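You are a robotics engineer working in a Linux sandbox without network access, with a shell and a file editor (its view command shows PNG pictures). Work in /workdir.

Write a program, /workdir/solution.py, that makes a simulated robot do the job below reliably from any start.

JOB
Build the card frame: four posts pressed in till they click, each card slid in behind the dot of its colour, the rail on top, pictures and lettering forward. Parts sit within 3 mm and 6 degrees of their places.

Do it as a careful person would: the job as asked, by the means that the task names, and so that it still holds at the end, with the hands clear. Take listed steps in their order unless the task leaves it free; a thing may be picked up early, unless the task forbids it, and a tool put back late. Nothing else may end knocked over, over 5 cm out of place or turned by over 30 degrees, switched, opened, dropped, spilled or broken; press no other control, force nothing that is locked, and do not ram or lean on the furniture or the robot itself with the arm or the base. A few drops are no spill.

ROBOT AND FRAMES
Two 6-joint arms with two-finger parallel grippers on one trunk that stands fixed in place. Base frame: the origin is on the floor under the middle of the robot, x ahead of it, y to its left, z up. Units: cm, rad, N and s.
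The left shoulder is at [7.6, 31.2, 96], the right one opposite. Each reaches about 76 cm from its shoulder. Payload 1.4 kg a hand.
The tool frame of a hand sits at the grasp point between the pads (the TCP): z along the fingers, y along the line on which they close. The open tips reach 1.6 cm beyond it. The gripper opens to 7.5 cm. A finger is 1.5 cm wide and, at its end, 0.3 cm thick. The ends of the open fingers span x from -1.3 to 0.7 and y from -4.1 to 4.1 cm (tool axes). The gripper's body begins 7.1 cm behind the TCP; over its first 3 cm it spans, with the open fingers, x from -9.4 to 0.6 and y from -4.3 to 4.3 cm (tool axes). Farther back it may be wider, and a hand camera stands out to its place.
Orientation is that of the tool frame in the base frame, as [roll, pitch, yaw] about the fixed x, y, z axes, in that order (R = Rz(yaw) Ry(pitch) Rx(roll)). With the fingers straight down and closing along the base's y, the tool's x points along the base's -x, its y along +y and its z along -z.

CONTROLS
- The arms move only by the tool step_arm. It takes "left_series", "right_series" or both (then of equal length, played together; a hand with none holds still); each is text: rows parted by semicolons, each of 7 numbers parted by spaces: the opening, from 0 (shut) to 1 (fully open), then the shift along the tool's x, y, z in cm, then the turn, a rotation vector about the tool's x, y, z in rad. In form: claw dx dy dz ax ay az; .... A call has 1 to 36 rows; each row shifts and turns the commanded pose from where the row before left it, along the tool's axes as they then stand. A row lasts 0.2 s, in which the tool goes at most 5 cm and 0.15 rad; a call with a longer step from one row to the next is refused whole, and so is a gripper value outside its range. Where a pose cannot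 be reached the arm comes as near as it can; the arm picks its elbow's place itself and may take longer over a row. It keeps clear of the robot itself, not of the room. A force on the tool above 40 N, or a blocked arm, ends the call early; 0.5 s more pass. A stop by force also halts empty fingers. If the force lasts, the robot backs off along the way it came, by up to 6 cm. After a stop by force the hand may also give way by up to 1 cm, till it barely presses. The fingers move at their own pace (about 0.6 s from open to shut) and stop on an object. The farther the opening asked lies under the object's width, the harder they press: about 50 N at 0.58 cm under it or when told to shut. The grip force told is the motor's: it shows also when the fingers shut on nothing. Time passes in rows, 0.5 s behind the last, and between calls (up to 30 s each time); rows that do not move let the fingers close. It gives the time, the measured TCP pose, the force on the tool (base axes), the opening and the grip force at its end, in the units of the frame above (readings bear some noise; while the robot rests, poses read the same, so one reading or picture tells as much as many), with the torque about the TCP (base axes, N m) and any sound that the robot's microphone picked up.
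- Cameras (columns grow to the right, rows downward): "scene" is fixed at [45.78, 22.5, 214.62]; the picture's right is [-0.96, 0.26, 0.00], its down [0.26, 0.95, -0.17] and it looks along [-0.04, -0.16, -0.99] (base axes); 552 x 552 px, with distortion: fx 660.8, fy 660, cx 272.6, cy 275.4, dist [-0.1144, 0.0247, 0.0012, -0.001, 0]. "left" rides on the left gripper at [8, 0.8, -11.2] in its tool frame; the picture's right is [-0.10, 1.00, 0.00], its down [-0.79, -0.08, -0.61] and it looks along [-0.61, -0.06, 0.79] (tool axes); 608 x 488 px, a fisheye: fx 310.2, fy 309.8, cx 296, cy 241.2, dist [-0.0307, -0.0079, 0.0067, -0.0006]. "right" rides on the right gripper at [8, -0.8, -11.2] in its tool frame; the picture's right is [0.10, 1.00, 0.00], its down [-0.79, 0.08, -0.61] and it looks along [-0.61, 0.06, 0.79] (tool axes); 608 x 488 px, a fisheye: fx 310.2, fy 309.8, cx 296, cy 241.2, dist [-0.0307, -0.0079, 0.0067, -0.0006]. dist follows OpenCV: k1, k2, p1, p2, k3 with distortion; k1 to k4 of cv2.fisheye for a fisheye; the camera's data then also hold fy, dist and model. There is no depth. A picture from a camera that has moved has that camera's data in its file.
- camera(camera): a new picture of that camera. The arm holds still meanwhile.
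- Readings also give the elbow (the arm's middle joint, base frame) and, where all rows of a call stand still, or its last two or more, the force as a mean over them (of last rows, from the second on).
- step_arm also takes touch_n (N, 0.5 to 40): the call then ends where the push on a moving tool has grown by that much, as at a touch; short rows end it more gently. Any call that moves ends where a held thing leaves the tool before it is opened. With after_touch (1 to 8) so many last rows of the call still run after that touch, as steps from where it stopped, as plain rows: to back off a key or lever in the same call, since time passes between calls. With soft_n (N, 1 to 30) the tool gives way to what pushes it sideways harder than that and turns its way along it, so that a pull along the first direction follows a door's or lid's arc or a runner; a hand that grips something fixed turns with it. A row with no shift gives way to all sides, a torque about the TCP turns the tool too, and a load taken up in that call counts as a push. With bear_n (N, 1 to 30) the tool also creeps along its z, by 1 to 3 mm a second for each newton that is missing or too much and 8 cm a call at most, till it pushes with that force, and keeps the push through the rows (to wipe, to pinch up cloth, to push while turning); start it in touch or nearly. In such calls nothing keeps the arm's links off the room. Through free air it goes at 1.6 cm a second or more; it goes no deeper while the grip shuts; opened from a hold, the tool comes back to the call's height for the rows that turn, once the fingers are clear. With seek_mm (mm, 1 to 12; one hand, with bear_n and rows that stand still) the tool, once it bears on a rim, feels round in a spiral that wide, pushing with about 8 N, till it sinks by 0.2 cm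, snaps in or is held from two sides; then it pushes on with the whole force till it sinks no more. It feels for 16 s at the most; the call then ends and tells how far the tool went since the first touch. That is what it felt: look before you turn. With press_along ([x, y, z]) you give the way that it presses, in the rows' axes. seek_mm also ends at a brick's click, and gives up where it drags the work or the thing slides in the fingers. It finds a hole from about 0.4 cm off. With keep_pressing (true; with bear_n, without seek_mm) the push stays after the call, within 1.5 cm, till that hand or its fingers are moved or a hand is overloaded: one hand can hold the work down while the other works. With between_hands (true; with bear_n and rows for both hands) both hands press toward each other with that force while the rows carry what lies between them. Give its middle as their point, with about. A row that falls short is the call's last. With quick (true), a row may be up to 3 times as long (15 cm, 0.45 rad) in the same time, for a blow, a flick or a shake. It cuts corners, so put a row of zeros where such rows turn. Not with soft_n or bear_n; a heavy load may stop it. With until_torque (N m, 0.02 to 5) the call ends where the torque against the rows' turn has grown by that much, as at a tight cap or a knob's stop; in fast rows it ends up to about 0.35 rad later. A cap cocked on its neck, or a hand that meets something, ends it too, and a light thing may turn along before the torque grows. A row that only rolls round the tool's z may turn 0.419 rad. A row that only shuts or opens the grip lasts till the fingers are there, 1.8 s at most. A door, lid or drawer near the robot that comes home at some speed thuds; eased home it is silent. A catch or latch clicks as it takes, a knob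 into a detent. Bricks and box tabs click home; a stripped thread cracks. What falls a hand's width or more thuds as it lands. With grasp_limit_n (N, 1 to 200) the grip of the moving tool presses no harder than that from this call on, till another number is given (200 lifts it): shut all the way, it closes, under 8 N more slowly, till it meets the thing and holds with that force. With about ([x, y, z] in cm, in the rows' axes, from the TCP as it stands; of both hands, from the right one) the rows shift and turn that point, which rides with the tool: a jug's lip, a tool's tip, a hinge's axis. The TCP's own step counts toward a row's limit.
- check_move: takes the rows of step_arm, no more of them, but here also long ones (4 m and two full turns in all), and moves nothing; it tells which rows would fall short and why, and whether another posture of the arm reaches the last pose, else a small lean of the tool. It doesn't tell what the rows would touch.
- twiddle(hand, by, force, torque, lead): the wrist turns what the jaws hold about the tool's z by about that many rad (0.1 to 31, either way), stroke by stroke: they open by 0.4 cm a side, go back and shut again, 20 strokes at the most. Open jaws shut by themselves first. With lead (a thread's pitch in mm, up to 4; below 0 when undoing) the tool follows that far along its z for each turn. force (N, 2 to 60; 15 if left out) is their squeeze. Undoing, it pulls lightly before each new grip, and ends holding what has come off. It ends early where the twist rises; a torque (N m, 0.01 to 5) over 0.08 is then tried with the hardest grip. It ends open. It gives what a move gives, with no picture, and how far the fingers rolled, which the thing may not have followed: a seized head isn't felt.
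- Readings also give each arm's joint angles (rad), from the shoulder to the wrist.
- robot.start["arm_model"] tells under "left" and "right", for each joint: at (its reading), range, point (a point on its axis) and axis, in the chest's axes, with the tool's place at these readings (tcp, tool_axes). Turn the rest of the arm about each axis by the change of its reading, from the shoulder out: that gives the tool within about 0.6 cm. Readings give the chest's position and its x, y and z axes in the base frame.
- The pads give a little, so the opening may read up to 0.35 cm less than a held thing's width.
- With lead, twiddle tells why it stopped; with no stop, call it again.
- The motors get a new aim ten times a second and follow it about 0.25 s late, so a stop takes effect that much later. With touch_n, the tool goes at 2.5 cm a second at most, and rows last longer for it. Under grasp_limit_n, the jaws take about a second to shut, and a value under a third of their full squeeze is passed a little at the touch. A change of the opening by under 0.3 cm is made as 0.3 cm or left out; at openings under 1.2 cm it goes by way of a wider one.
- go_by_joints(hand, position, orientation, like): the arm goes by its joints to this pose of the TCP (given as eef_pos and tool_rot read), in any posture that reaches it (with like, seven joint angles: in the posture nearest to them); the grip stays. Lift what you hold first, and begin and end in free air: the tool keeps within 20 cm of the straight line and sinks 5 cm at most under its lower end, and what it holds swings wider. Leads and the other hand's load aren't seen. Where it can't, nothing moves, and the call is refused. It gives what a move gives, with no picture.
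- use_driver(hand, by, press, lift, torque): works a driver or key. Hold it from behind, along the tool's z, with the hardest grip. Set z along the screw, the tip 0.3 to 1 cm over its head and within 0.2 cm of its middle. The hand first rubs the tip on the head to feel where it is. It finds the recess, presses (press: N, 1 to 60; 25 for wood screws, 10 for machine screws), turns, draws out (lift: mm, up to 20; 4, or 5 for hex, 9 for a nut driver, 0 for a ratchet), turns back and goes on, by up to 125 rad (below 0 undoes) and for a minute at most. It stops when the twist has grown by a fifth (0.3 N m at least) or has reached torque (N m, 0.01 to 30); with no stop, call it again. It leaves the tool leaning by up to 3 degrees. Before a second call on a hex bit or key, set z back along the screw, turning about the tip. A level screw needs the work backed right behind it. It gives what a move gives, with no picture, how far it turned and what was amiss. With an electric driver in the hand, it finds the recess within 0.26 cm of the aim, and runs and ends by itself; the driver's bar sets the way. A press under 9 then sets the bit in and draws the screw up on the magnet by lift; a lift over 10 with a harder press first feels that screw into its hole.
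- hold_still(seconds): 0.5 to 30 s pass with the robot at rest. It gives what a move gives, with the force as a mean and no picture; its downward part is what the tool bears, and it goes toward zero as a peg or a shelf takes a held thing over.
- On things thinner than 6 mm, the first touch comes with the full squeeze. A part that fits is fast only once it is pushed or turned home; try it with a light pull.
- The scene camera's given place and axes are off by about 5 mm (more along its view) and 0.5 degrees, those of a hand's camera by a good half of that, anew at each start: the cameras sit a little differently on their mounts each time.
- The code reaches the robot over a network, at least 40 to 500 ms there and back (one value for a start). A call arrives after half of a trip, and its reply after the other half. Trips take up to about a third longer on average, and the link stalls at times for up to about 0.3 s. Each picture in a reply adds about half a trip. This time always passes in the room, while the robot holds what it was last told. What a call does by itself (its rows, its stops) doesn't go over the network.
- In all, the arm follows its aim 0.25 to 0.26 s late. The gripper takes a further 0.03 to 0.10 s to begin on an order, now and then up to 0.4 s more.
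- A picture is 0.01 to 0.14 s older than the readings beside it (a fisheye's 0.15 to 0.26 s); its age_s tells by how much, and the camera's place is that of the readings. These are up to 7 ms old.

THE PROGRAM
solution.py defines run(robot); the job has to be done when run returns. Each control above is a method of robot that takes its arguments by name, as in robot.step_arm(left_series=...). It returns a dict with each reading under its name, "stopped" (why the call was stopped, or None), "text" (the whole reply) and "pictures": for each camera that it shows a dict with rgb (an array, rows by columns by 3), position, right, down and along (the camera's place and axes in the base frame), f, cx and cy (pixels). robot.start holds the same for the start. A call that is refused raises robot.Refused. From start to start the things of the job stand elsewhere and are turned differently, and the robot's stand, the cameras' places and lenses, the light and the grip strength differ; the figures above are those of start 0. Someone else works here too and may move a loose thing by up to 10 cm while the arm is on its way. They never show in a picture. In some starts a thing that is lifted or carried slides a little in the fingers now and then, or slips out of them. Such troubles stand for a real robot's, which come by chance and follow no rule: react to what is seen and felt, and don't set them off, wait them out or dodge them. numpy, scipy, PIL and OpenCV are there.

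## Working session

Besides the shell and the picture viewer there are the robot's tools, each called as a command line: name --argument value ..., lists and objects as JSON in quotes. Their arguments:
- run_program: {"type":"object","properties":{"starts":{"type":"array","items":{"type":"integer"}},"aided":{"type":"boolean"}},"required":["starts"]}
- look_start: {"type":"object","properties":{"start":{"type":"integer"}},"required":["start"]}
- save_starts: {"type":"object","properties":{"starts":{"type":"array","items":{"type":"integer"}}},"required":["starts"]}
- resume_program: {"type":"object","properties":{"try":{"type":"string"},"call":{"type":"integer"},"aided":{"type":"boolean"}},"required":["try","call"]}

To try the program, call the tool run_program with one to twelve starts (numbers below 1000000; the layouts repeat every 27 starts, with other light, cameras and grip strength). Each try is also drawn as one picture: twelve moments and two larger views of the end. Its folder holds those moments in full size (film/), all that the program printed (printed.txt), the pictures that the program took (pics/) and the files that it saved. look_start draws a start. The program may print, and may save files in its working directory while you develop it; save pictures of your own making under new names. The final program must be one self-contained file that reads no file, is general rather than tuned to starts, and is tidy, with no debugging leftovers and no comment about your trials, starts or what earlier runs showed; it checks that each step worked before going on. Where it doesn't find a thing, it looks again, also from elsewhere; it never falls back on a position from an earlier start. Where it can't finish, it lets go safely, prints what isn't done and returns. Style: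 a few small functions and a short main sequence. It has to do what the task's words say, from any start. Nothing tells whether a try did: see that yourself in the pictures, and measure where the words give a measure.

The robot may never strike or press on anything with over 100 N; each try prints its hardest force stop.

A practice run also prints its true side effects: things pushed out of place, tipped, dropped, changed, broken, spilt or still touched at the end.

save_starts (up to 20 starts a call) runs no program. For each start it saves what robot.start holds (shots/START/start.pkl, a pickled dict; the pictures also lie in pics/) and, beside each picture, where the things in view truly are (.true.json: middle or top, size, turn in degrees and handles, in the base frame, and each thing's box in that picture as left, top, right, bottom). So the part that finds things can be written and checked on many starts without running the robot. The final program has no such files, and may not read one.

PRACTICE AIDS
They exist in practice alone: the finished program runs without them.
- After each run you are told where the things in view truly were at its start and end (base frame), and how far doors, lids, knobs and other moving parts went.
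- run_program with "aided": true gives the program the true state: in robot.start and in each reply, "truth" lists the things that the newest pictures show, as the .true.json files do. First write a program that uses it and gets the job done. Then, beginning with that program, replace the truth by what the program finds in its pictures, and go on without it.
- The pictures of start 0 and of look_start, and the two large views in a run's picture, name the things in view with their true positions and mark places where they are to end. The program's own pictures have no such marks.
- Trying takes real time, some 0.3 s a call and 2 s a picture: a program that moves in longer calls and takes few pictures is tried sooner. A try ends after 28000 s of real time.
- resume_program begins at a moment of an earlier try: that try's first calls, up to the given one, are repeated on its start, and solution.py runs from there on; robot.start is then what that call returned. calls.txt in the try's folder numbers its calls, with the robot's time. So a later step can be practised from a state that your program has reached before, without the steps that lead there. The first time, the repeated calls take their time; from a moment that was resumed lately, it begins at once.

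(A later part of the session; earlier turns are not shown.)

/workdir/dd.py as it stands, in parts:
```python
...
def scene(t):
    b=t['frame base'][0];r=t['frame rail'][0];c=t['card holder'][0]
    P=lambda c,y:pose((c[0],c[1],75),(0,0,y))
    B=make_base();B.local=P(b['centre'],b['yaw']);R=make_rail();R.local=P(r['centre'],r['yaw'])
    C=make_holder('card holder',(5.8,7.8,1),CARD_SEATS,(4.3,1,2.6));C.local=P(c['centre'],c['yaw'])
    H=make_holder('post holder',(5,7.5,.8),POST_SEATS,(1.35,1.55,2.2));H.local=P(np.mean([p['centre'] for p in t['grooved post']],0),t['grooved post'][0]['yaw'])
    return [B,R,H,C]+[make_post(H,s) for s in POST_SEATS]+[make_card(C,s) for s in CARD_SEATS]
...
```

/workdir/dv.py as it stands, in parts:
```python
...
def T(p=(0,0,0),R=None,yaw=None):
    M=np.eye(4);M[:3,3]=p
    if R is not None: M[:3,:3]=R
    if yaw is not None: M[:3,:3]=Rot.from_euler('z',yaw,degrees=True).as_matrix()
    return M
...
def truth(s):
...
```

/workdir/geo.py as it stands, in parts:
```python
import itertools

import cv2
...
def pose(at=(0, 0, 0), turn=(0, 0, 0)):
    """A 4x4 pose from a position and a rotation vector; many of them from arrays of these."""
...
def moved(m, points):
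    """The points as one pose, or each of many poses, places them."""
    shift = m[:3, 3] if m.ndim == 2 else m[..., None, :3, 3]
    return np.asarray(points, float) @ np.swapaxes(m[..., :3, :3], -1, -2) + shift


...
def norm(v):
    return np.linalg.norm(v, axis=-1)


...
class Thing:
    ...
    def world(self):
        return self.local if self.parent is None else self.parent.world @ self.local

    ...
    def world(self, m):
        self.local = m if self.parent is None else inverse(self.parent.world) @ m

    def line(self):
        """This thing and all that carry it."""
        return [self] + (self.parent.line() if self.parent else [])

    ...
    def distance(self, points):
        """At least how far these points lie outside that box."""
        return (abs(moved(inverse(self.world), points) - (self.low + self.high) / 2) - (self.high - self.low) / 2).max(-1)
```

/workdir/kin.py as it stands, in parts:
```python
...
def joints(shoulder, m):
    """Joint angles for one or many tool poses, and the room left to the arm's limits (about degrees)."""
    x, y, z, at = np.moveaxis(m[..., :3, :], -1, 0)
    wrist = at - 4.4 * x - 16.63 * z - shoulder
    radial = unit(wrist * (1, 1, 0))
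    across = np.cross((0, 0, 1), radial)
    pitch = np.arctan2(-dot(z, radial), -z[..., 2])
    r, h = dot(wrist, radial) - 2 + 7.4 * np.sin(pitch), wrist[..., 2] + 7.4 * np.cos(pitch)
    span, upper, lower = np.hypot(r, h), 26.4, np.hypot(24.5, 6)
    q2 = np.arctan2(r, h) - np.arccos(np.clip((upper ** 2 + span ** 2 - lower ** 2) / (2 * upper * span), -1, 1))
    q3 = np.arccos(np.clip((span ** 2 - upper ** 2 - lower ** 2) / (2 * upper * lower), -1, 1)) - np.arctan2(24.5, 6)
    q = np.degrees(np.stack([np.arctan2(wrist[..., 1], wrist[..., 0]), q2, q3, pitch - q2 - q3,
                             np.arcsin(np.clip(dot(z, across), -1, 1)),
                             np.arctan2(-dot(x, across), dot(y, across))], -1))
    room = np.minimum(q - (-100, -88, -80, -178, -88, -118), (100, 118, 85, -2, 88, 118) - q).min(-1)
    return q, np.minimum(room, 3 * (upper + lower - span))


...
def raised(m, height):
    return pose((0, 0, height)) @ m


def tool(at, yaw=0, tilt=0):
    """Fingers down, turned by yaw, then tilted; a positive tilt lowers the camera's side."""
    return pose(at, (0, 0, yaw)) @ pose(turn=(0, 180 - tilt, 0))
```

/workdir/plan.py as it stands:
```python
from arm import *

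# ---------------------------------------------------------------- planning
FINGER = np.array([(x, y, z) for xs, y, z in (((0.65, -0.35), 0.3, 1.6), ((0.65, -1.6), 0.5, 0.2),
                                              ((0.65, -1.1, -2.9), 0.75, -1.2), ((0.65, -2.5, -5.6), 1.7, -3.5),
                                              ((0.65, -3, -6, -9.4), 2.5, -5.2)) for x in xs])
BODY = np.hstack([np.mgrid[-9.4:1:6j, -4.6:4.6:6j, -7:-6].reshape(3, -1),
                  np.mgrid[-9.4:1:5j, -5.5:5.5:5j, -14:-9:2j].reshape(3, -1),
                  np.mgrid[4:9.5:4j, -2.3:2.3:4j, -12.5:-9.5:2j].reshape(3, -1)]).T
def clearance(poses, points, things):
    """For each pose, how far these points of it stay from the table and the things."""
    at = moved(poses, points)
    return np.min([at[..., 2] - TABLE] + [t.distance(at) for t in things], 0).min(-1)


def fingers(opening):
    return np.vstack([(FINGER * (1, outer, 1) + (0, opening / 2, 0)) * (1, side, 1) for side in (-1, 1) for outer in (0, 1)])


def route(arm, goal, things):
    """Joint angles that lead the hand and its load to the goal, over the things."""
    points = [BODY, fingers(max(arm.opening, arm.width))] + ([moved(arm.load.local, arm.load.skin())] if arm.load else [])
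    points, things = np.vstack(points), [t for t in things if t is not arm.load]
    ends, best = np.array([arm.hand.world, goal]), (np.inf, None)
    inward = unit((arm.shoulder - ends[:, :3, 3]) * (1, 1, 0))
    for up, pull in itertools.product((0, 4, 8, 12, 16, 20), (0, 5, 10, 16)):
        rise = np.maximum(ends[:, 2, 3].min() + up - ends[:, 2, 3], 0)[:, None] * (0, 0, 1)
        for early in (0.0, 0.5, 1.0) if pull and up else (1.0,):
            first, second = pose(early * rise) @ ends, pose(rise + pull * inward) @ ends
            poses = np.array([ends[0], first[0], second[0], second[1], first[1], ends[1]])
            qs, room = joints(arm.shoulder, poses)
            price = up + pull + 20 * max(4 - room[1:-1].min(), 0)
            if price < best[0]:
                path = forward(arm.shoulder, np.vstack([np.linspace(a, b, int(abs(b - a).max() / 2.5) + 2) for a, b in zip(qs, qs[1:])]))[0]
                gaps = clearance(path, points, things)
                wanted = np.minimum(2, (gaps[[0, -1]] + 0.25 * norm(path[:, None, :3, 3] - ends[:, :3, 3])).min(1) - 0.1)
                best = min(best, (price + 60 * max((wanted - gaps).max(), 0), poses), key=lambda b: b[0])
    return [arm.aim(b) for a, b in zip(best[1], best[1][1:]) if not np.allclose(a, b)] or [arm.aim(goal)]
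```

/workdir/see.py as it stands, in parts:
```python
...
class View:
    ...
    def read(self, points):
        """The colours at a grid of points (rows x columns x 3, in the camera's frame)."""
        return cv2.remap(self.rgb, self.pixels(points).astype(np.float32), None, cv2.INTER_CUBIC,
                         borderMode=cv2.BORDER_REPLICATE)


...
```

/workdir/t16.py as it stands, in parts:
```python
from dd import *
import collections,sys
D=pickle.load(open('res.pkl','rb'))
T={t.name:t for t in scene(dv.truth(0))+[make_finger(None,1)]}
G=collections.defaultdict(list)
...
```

View /workdir/v/b.png

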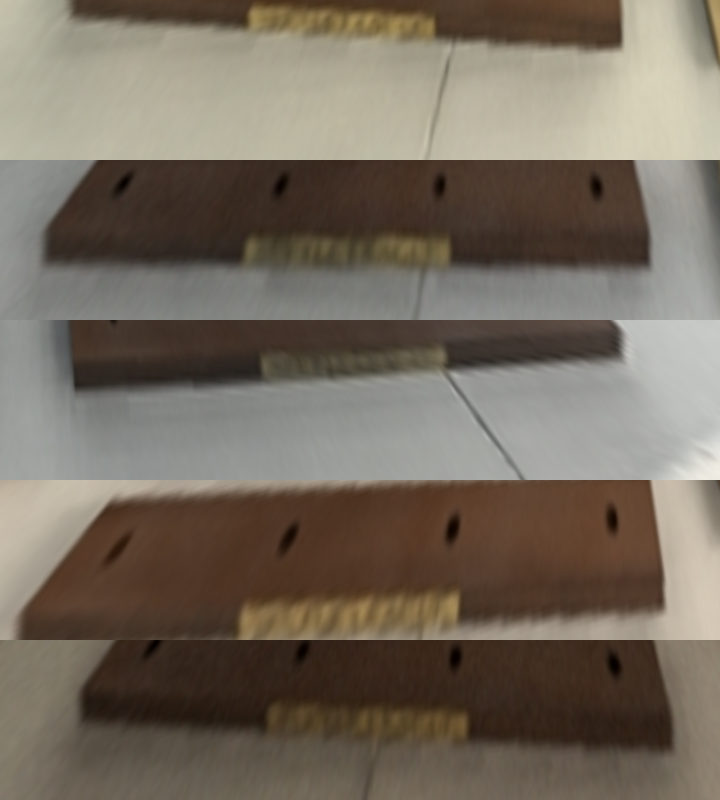

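```bash
cd /workdir && python3 - <<'E'
s=open('kin.py').read()
s=s.replace('''    return pose((0, 0, height)) @ m
''','''    return pose(np.multiply.outer(height, (0, 0, 1))) @ m
''')
open('kin.py','w').write(s)
s=open('plan.py').read()
s=s.replace('from arm import *','from arm import *\nfrom find import *')
s=s.replace('''def fingers(opening):
    return np.vstack([(FINGER * (1, outer, 1) + (0, opening / 2, 0)) * (1, side, 1) for side in (-1, 1) for outer in (0, 1)])
''','''def fingers(shut, opened):
    """Points on the fingers: on their inner faces when shut, and on their outer faces when opened."""
    one = np.vstack([FINGER * (1, 0, 1) + (0, shut / 2, 0), FINGER + (0, opened / 2, 0)])
    return np.vstack([one, one * (1, -1, 1)])
''')
s=s.replace("fingers(max(arm.opening, arm.width))","fingers(*sorted((arm.opening, arm.width)))")
s+='''

class Grips:
    """The ways to hold a kind of part: the tool's poses in its frame, and what each costs."""

    def __init__(self, width, top, entry, spots, yaws, tilts):
        rows = list(itertools.product(spots, yaws, tilts))
        self.poses = np.array([pose(turn=(0, 0, yaw)) @ tool((-x, 0, z), 0, tilt) for (x, z, _), yaw, tilt in rows])
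        self.price = np.array([spot[2] + (tilt - 15) ** 2 / 40 for spot, _, tilt in rows])
        self.width, self.opening, self.entry, self.above = width, width + 2.3, entry, top + 2.4 - self.poses[:, 2, 3]


POST_GRIPS = Grips(1.7, POST_HEIGHT, TENON, [(0.2, 8, 0)], (0, 90, 180, 270), range(-20, 66, 5))
HANDLE_GRIPS = Grips(1.7, POST_HEIGHT, 0, [(0.2, 4.5, 0), (0.2, 8, 25)], (0, 90, 180, 270), range(20, 61, 10))
CARD_GRIPS = Grips(0.7, CARD_HEIGHT, POST_HEIGHT + PIN, [(0.3, 8.2, 0), (0, 9, 6)], (0, 180), range(-15, 36, 5))
RAIL_GRIPS = Grips(2.4, 1.7, PIN, [(x, 2.0, x * x / 2) for x in range(-8, 9, 2)], (0, 180), range(-15, 41, 5))
STAY = np.eye(4)[None]
Way = collections.namedtuple("Way", "price arm part goal grasp above")


def strain(arm, stands, grips, lift, things):
    """What it costs the arm to hold a part at each of its stands, and lifted over them, by each grasp."""
    poses = stands[:, None] @ grips.poses
    room = np.minimum(joints(arm.shoulder, poses)[1], joints(arm.shoulder, raised(poses, lift))[1])
    gap = np.minimum(clearance(poses[0], BODY, things), clearance(poses[0], fingers(grips.width, grips.opening), things) + 0.7)
    return 15 * np.maximum(7 - room, 0) + 0.3 * np.maximum(20 - room, 0) + 100 * np.maximum(0.9 - gap, 0)


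def prices(arms, parts, goals, grips, things, before=STAY, after=STAY):
    """What it costs to bring a part to a goal, by shift, arm, part, goal and grasp.

    `before` holds shifts that the parts may get first, `after` such shifts of the goals."""
    rest, lift = [t for t in things if t not in parts], np.maximum(grips.above, grips.entry + 1.5)
    picks = [[strain(a, before @ p.world, grips, grips.above, [t for t in things if t is not p]) for p in parts] for a in arms]
    places = [[strain(a, after @ goal, grips, lift, rest) for goal in goals] for a in arms]
    return np.moveaxis(np.array(picks)[:, :, None] + np.array(places)[:, None] + grips.price, 3, 0)


def cheapest(arms, parts, goals, grips, things, after=STAY):
    table = prices(arms, parts, goals, grips, things, after=after)[-1]
    a, p, g, n = np.unravel_index(table.argmin(), table.shape)
    return Way(table.min(), arms[a], parts[p], g, grips.poses[n], grips.above[n])


def least(table):
    """For each shift the price of its best way, levelling off where that is out of the question anyway."""
    return 100 * np.log1p(table.reshape(len(table), -1).min(1) / 100)


def shifts(thing, xs, ys, turns):
    """Shifts of a thing on the table, from none on: the steps (x, y, turn about its middle) and their poses."""
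    steps = np.array([(0, 0, 0)] + list(itertools.product(xs, ys, turns)), float)
    return steps, sliding(thing, steps)


def sliding(thing, steps):
    middle = thing.world[:3, 3]
    return pose(middle + steps * (1, 1, 0), steps * (0, 0, 1)) @ pose(-middle)


def footprint(thing):
    skin = thing.skin()
    return moved(thing.world, skin[skin[:, 2] == thing.low[2]]) * (1, 1, 0) + (0, 0, TABLE + 0.1)


def gaps(thing, moves, others):
    """How far the thing stays from the others after each of these moves."""
    points = moved(moves, footprint(thing))
    return np.min([t.distance(points) for t in others] + [np.full(points.shape[:2], 9)], 0).min(1)


def passable(thing, steps, others, nearest):
    """Which of the steps slide the thing past the others, no nearer the robot than told and not further back."""
    xs = moved(sliding(thing, steps), footprint(thing))[..., 0]
    along = [gaps(thing, sliding(thing, s * steps), others) for s in (0.25, 0.5, 0.75, 1)]
    free = np.all([gap >= min(gap[0] + s, 1.5) for gap, s in zip(along, (0, 0.3, 0.6, 1))], 0)
    return free & (xs.min(1) >= nearest) & (xs.max(1) <= xs[0].max() + 0.5) | ~steps.any(1)
'''
open('plan.py','w').write(s)
s=open('geo.py').read()
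s=s.replace("import itertools\n","import collections\nimport itertools\n")
open('geo.py','w').write(s)
E
cat > t24.py <<'E'
from dd import *
from plan import *
import types,time,sys
arms=[types.SimpleNamespace(shoulder=np.array((6,y,96.)),side=s) for y,s in ((30,'L'),(-30,'R'))]
for s in map(int,sys.argv[1:]) if sys.argv[1:] else range(27):
    t0=time.time();T=scene(dv.truth(s));B,R,H,C=T[:4];P=T[4:8];K=T[8:]
    near=min(footprint(t)[:,0].min() for t in T[:4])
    stages=[[(P,[pose((x,0,DECK),(0,0,a)) for a in (0,180)],POST_GRIPS) for x in SOCKETS],[([k],[pose((x,0,DECK))],CARD_GRIPS) for k,x in zip(K,(8.4,0,-8.4))],[([R],[pose((0,0,12.6))],RAIL_GRIPS)]]
    out='%2d'%s;handles=[];moved_c=False;parked=False
    def total(thing,moves):
        return sum(least(prices(arms,parts,B.world@np.array(seats),grips,T,moves if thing in parts[0].line() else STAY,moves if thing is B else STAY)) for st in stages for parts,seats,grips in st)
    def best_shift(thing,steps,hs,grips,others):
        steps=steps[passable(thing,steps,others,near-3)];moves=sliding(thing,steps)
        hp=np.array([least(prices(arms,[h],[h.world],grips,T,after=moves)) for h in hs]).min(0)
        c=total(thing,moves)+(.3*hp+8+.5*norm(steps*(1,1,.2)))*steps.any(1)
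        return steps,c
    for stage in stages:
      while stage:
        if handles and total(None,STAY)[0]>15*sum(map(len,stages))**.5:
            steps,c=best_shift(B,shifts(B,range(-18,1,2),range(-10,11,2),range(-24,25,8))[0],handles,HANDLE_GRIPS,[H,C])
            ok=passable(B,steps,[H,C]+[R]*(R.parent is None),near-3)
            if c[ok].min()>c.min()+30 and not parked:
                st,mv=shifts(R,near+np.arange(1,16,2)-R.world[0,3],np.arange(30,70,3)-R.world[1,3],[a+b for a in (0,180) for b in range(-30,31,15)])
                g=(gaps(R,mv,[H,C,B])>2.5)&(moved(mv,footprint(R))[...,0].min(1)>near)&(moved(mv,footprint(R))[...,0].max(1)<near+18);mv=np.r_[STAY,mv[g]];st=np.r_[st[:1],st[g]]
                top=sliding(B,steps[c.argmin()])@B.world@pose((0,0,12.6))
                cc=least(prices(arms,[R],[R.world],RAIL_GRIPS,T,after=mv))+least(prices(arms,[R],[top],RAIL_GRIPS,[t for t in T if t is not B],before=mv));cc[0]=1e9
                R.world=mv[cc.argmin()]@R.world;out+=' park(%d %d %d:%d)'%(*R.world[:2,3],st[cc.argmin()][2],cc.min());parked=True
                ok=passable(B,steps,[H,C,R],near-3)
            i=np.where(ok,c,1e9).argmin()
            if i: B.world=sliding(B,steps[i])@B.world;out+=' B(%d %d %d)'%tuple(steps[i])
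            if not moved_c and stage is stages[1]:
                steps,c=best_shift(C,shifts(C,range(-4,1),(-1,0,1),range(-18,19,6))[0],[k for k in K if k.parent is C],CARD_GRIPS,[H,B,R])
                i=c.argmin()
                if c[i]<c[0]-40: C.world=sliding(C,steps[i])@C.world;out+=' C(%d %d %d)'%tuple(steps[i]);moved_c=True
        ways=[cheapest(arms,parts,B.world@np.array(seats),grips,T) for parts,seats,grips in stage]
        i=int(np.argmin([w.price+(0 if handles else 4*abs(t[1][0][0,3])) for w,t in zip(ways,stage)]));w=ways[i];parts,seats,grips=stage.pop(i)
        w.part.parent=B;w.part.local=seats[w.goal]
        if parts is P: P.remove(w.part);handles.append(w.part)
        out+=' %s%d'%(w.arm.side,w.price)
      out+=' |'
    print(out,'%.0fs'%(time.time()-t0),flush=True)
E
time python3 t24.py
```

```text
 0 L8 park(43 45 15:5) B(-10 0 -24) L0 L3 B(-4 -2 16) L16 | R1 R3 R33 | L2 | 4s
 1 L0 park(35 57 180:0) B(-10 -4 0) L0 L0 L2 | R0 R1 R18 | L0 | 3s
 2 L0 park(35 57 165:0) B(-14 0 0) L0 L0 L0 | R0 R3 R75 | L0 | 4s
 3 L1 park(39 57 180:0) B(-12 0 0) L0 B(0 -4 0) L0 B(0 -4 0) L9 | C(-1 -1 -18) R0 R2 R19 | L0 | 4s
 4 L3 B(-6 -2 -8) L0 L5 L25 | R0 R1 R6 | R4 | 3s
 5 L8 park(38 45 180:0) B(-16 2 8) L0 L1 L9 | R1 R1 R8 | L0 | 3s
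 6 L8 park(39 48 180:1) B(-14 2 0) L0 L1 B(0 -2 0) L15 | R1 R1 R18 | L1 | 3s
 7 R2 B(-4 0 -16) L0 R13 R35 | R5 R9 R25 | R0 | 4s
 8 L0 park(34 51 180:0) B(-12 0 0) L0 L0 L3 | R0 R0 R5 | L0 | 3s
 9 L18 park(43 48 195:7) B(-14 0 -8) L0 L5 L26 | C(-4 0 -18) R2 R4 R102 | L4 | 4s
10 L0 park(39 9 0:0) B(0 -2 0) L0 B(0 -2 0) L4 L13 | R13 L180 R381 | L5 | 5s
11 R4 park(41 -12 0:0) B(-2 -2 0) R8 R25 R33 | R7 R14 R29 | R63 | 5s
12 L4 park(44 51 15:2) B(-10 0 -24) L0 L0 B(-2 -2 16) L11 | R2 R4 R90 | L1 | 4s
13 R5 B(-6 -2 -8) L0 L4 R43 | R1 R1 R6 | R0 | 3s
14 L5 park(40 0 0:1) B(-4 -4 16) L0 L18 L65 | R18 R166 R282 | R8 | 5s
15 L13 park(41 51 165:4) B(-14 -4 -8) L0 L8 L82 | C(-4 0 -18) R2 R3 R4 | L5 | 4s
16 L4 park(42 51 15:1) B(-14 -6 -8) L0 L4 L15 | C(-4 -1 18) R2 R3 R19 | L1 | 4s
17 R8 park(37 -3 0:0) B(-2 2 0) L1 L8 R43 | R15 R24 R161 | R3 | 5s
18 L0 park(36 51 180:0) B(-10 0 8) L0 L0 L5 | R0 R1 R6 | L0 | 3s
19 L8 park(43 51 180:8) B(-8 -2 0) L0 L13 L58 | R3 R3 R137 | L8 | 5s
20 R5 B(-4 0 24) L0 L4 R25 | R4 R6 R18 | R4 | 5s
21 R1 L1 R13 R35 | R1 R2 R2 | R0 | 2s
22 L5 B(-6 -4 -8) L0 park(33 48 180:0) B(-10 6 8) L0 L4 | R1 R2 R6 | L0 | 4s
23 L17 park(46 51 180:6) B(-14 -2 8) L0 L5 L24 | R3 R32 R426 | L5 | 5s
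24 R2 L3 R18 R34 | R3 R4 R6 | R0 | 3s
25 L8 park(42 45 30:1) B(-12 0 0) L0 B(-2 2 -16) L0 B(0 -4 0) L16 | R1 R2 R5 | L1 | 4s
26 L19 park(39 42 180:9) B(-16 -2 -16) L0 L15 R34 | C(-4 1 -18) R1 R1 R2 | L7 | 4s
real	1m43.006s
user	1m42.611s
sys	0m0.584s
```

```bash
cd /workdir && cat > t25.py <<'E'
from dd import *
from plan import *
T=scene(dv.truth(2));B,R,H,C=T[:4];P=T[4:8];K=T[8:]
for p,x in zip(P,SOCKETS): p.parent=B;p.local=pose((x,0,DECK))
print('tilts',list(range(-25,46,5)))
for x,z in ((0,9.4),(-.7,9.4),(0,9),(.3,8.2),(-.4,8.2),(0,7.5)):
    G=np.array([B.world@pose((8.4,0,DECK))@tool((-x,0,z),0,t) for t in range(-25,46,5)])
    print(x,z,'body',clearance(G,BODY,P+[B]).round(1),'\n        fing',clearance(G,fingers(.7,3),P+[B]).round(1))
E
python3 t25.py
```

```text
tilts [-25, -20, -15, -10, -5, 0, 5, 10, 15, 20, 25, 30, 35, 40, 45]
0 9.4 body [ 2.7  2.6  3.2  3.4  4.1  4.8  4.7  4.5  4.3  3.5  2.4  1.3  0.1 -0.1 -0.2] 
        fing [-0.1  0.2  0.2  0.3  0.4  0.4  0.6  0.7  0.9  1.   1.2  1.   0.8  0.6  0.4]
-0.7 9.4 body [ 2.8  3.   3.2  3.8  4.1  4.8  4.7  4.5  4.3  3.5  2.4  1.3  0.1 -0.2 -0.2] 
        fing [-0.5 -0.5 -0.5 -0.4 -0.3 -0.3 -0.1  0.   0.2  0.3  0.5  0.7  1.   1.2  1. ]
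0 9 body [ 2.4  2.3  2.8  3.4  3.7  4.4  4.3  4.1  3.9  3.1  2.   0.9 -0.2 -0.2 -0.2] 
        fing [-0.4 -0.2  0.1  0.3  0.4  0.4  0.6  0.7  0.9  1.   1.2  1.   0.8  0.6  0.4]
0.3 8.2 body [ 1.6  2.   2.   2.6  2.9  3.6  3.5  3.3  3.1  2.3  1.2  0.1 -0.  -0.2 -0.2] 
        fing [-0.1  0.1  0.3  0.6  0.5  0.3  0.6  1.   1.2  1.2  1.   0.7  0.5  0.2 -0.2]
-0.4 8.2 body [ 1.6  2.1  2.2  2.6  3.1  3.6  3.5  3.3  3.1  2.3  1.2  0.1 -0.2 -0.2 -0.2] 
        fing [-0.6 -0.6 -0.4 -0.1 -0.   0.   0.2  0.3  0.5  0.6  0.8  0.8  0.5  0.2 -0.2]
0 7.5 body [ 0.9  1.4  1.8  1.9  2.4  2.9  2.8  2.6  2.4  1.6  0.5 -0.2 -0.2 -0.2 -0.2] 
        fing [-0.4 -0.2  0.   0.3  0.4  0.4  0.2  0.3  0.7  1.   0.6  0.2 -0.2 -0.5 -0.6]
```

```bash
cd /workdir && python3 - <<'E'
s=open('plan.py').read()
a=s.index('class Grips');b=s.index('STAY =')
s=s[:a]+'''class Grips:
    """The ways to hold a kind of part: the tool's poses in its frame, and what each costs."""

    def __init__(self, width, top, entry, yaws, spots):
        rows = [(yaw, x, z, price, tilt) for yaw in yaws for x, z, price, tilts in spots for tilt in tilts]
        self.poses = np.array([pose(turn=(0, 0, yaw)) @ tool((-x, 0, z), 0, tilt) for yaw, x, z, _, tilt in rows])
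        self.price = np.array([price + (tilt - 15) ** 2 / 40 for *_, price, tilt in rows])
        self.width, self.opening, self.entry, self.above = width, width + 2.3, entry, top + 2.3 - self.poses[:, 2, 3]


POST_GRIPS = Grips(1.7, POST_HEIGHT, TENON, (0, 90, 180, 270), [(0.2, 8, 0, range(-20, 66, 5))])
HANDLE_GRIPS = Grips(1.7, POST_HEIGHT, 0, (0, 90, 180, 270), [(0.2, 4.5, 0, range(20, 61, 10)), (0.2, 8, 15, range(-10, 61, 10))])
CARD_GRIPS = Grips(0.7, CARD_HEIGHT, POST_HEIGHT + PIN, (0, 180), [(0.3, 8.2, 0, range(-10, 26, 5)), (0.1, 9.2, 8, range(-15, 31, 5))])
RAIL_GRIPS = Grips(2.4, 1.7, PIN, (0, 180), [(x, 2.0, x * x / 2, range(-15, 41, 5)) for x in range(-8, 9, 2)])
'''+s[b:]
s=s.replace("grips.entry + 1.5","grips.entry + 1")
s=s.replace("100 * np.log1p(table.reshape(len(table), -1).min(1) / 100)","300 * np.log1p(table.reshape(len(table), -1).min(1) / 300)")
open('plan.py','w').write(s)
s=open('kin.py').read()
s=s.replace("3 * (upper + lower - span)","4 * (upper + lower - span)")
open('kin.py','w').write(s)
s=open('t24.py').read()
s=s.replace("return sum(least(","return sum((1 if st is stage else .4)*least(")
s=s.replace("total(None,STAY)[0]>15*sum(map(len,stages))**.5","max(cheapest(arms,parts,B.world@np.array(seats),grips,T).price for parts,seats,grips in stage)>15")
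s=s.replace("range(-18,1,2),range(-10,11,2),range(-24,25,8)","np.arange(-18,1,1.5),np.arange(-9,10,1.5),range(-24,25,8)")
s=s.replace("g=(gaps(R,mv,[H,C,B])>2.5)","g=(abs(st).sum(1)>0)&(gaps(R,mv,[H,C,B])>2.5)")
s=s.replace("np.arange(30,70,3)","np.arange(30,75,3)")
s=s.replace("out+=' B(%d %d %d)'%tuple(steps[i])","out+=' B(%d %d %d)'%(*B.world[:2,3],steps[i][2])")
open('t24.py','w').write(s)
E
(python3 t24.py 0 1 2 3 4 5 6 7 8 9 10 11 12 13 > /tmp/a.txt & python3 t24.py 14 15 16 17 18 19 20 21 22 23 24 25 26 > /tmp/b.txt; wait; cat /tmp/a.txt /tmp/b.txt)
```

```text
 0 L6 park(43 45 15:0) B(39 -3 0) L0 L3 L15 | R2 R4 R14 | L0 | 3s
 1 L0 L0 L0 L4 | park(35 57 180:0) B(33 1 0) R0 R0 R5 | L0 | 2s
 2 L0 L0 L1 L12 | park(35 57 165:0) B(33 4 -8) R0 R0 R17 | L0 | 3s
 3 L0 L0 L3 L9 | park(39 57 180:0) B(38 7 0) R0 B(38 -1 0) C(-1 -1 -12) R0 R8 | L0 | 3s
 4 L1 L0 B(40 -1 -8) L1 L10 | B(40 -6 0) R0 R0 R4 | R0 | 2s
 5 L8 park(38 45 180:0) B(35 1 8) L0 L0 L4 | R0 R0 R8 | L0 | 2s
 6 L7 park(39 48 180:0) B(39 0 0) L0 L0 L10 | B(39 -5 0) R0 R1 R6 | L2 | 3s
 7 R1 L0 R12 R33 | R9 R11 R13 | R0 | 2s
 8 L0 park(34 51 180:0) B(33 2 0) L0 L0 L0 | R0 R0 R5 | L0 | 2s
 9 L13 park(43 48 195:6) B(42 -2 -8) L0 L4 L25 | B(42 -4 0) C(-4 -1 -12) R2 R3 R69 | L4 | 4s
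10 L0 L0 L0 L6 | park(35 57 180:0) B(34 2 0) R0 R0 R6 | L0 | 2s
11 R3 R6 B(47 -14 0) L5 R24 | R7 R10 B(47 -16 0) R8 | R52 | 4s
12 L3 park(44 51 15:0) B(38 -2 0) L0 L1 L13 | R2 R5 R14 | L0 | 2s
13 R4 L1 B(41 -6 -8) L0 R15 | R1 R1 R7 | R0 | 2s
14 L4 park(41 57 180:0) B(40 -1 16) L0 L2 L13 | B(40 -3 0) R2 R2 R9 | L1 | 3s
15 L9 park(41 51 165:0) B(37 -5 -8) L0 L3 L13 | B(37 -9 0) R5 R9 R42 | L4 | 4s
16 L3 park(42 51 15:0) B(38 -3 -8) L0 L3 L13 | C(-4 -1 12) R2 R2 R4 | L0 | 3s
17 R6 park(33 42 165:0) B(37 -2 -24) L0 L0 L3 | R0 R1 R6 | L0 | 2s
18 L0 L0 L3 L13 | park(36 51 180:0) B(34 -2 8) R0 R0 R2 | L0 | 2s
19 L7 park(43 51 180:5) B(42 -5 0) L0 L9 L43 | C(-1 0 -18) R2 R2 R8 | L5 | 3s
20 R4 L3 B(42 -8 24) L2 R24 | R3 R3 R4 | R5 | 2s
21 R0 L0 R12 R33 | R1 R1 R2 | R0 | 2s
22 L3 L0 park(33 48 180:0) B(35 0 -16) L0 L1 | R1 R1 R8 | L0 | 2s
23 L13 park(46 51 180:3) B(43 -1 8) L0 L4 L19 | C(-3 -1 -12) R2 R5 R179 | L3 | 4s
24 R1 L2 R13 R33 | R2 R4 R5 | R0 | 2s
25 L6 park(42 45 30:0) B(38 -4 -8) L0 B(37 0 -8) L0 L8 | R0 R1 R10 | L0 | 3s
26 L18 park(39 42 180:11) B(38 -14 -16) L0 B(38 -11 0) L11 R57 | B(38 -14 0) C(-4 -1 -12) R1 R3 R3 | L9 | 4s
```

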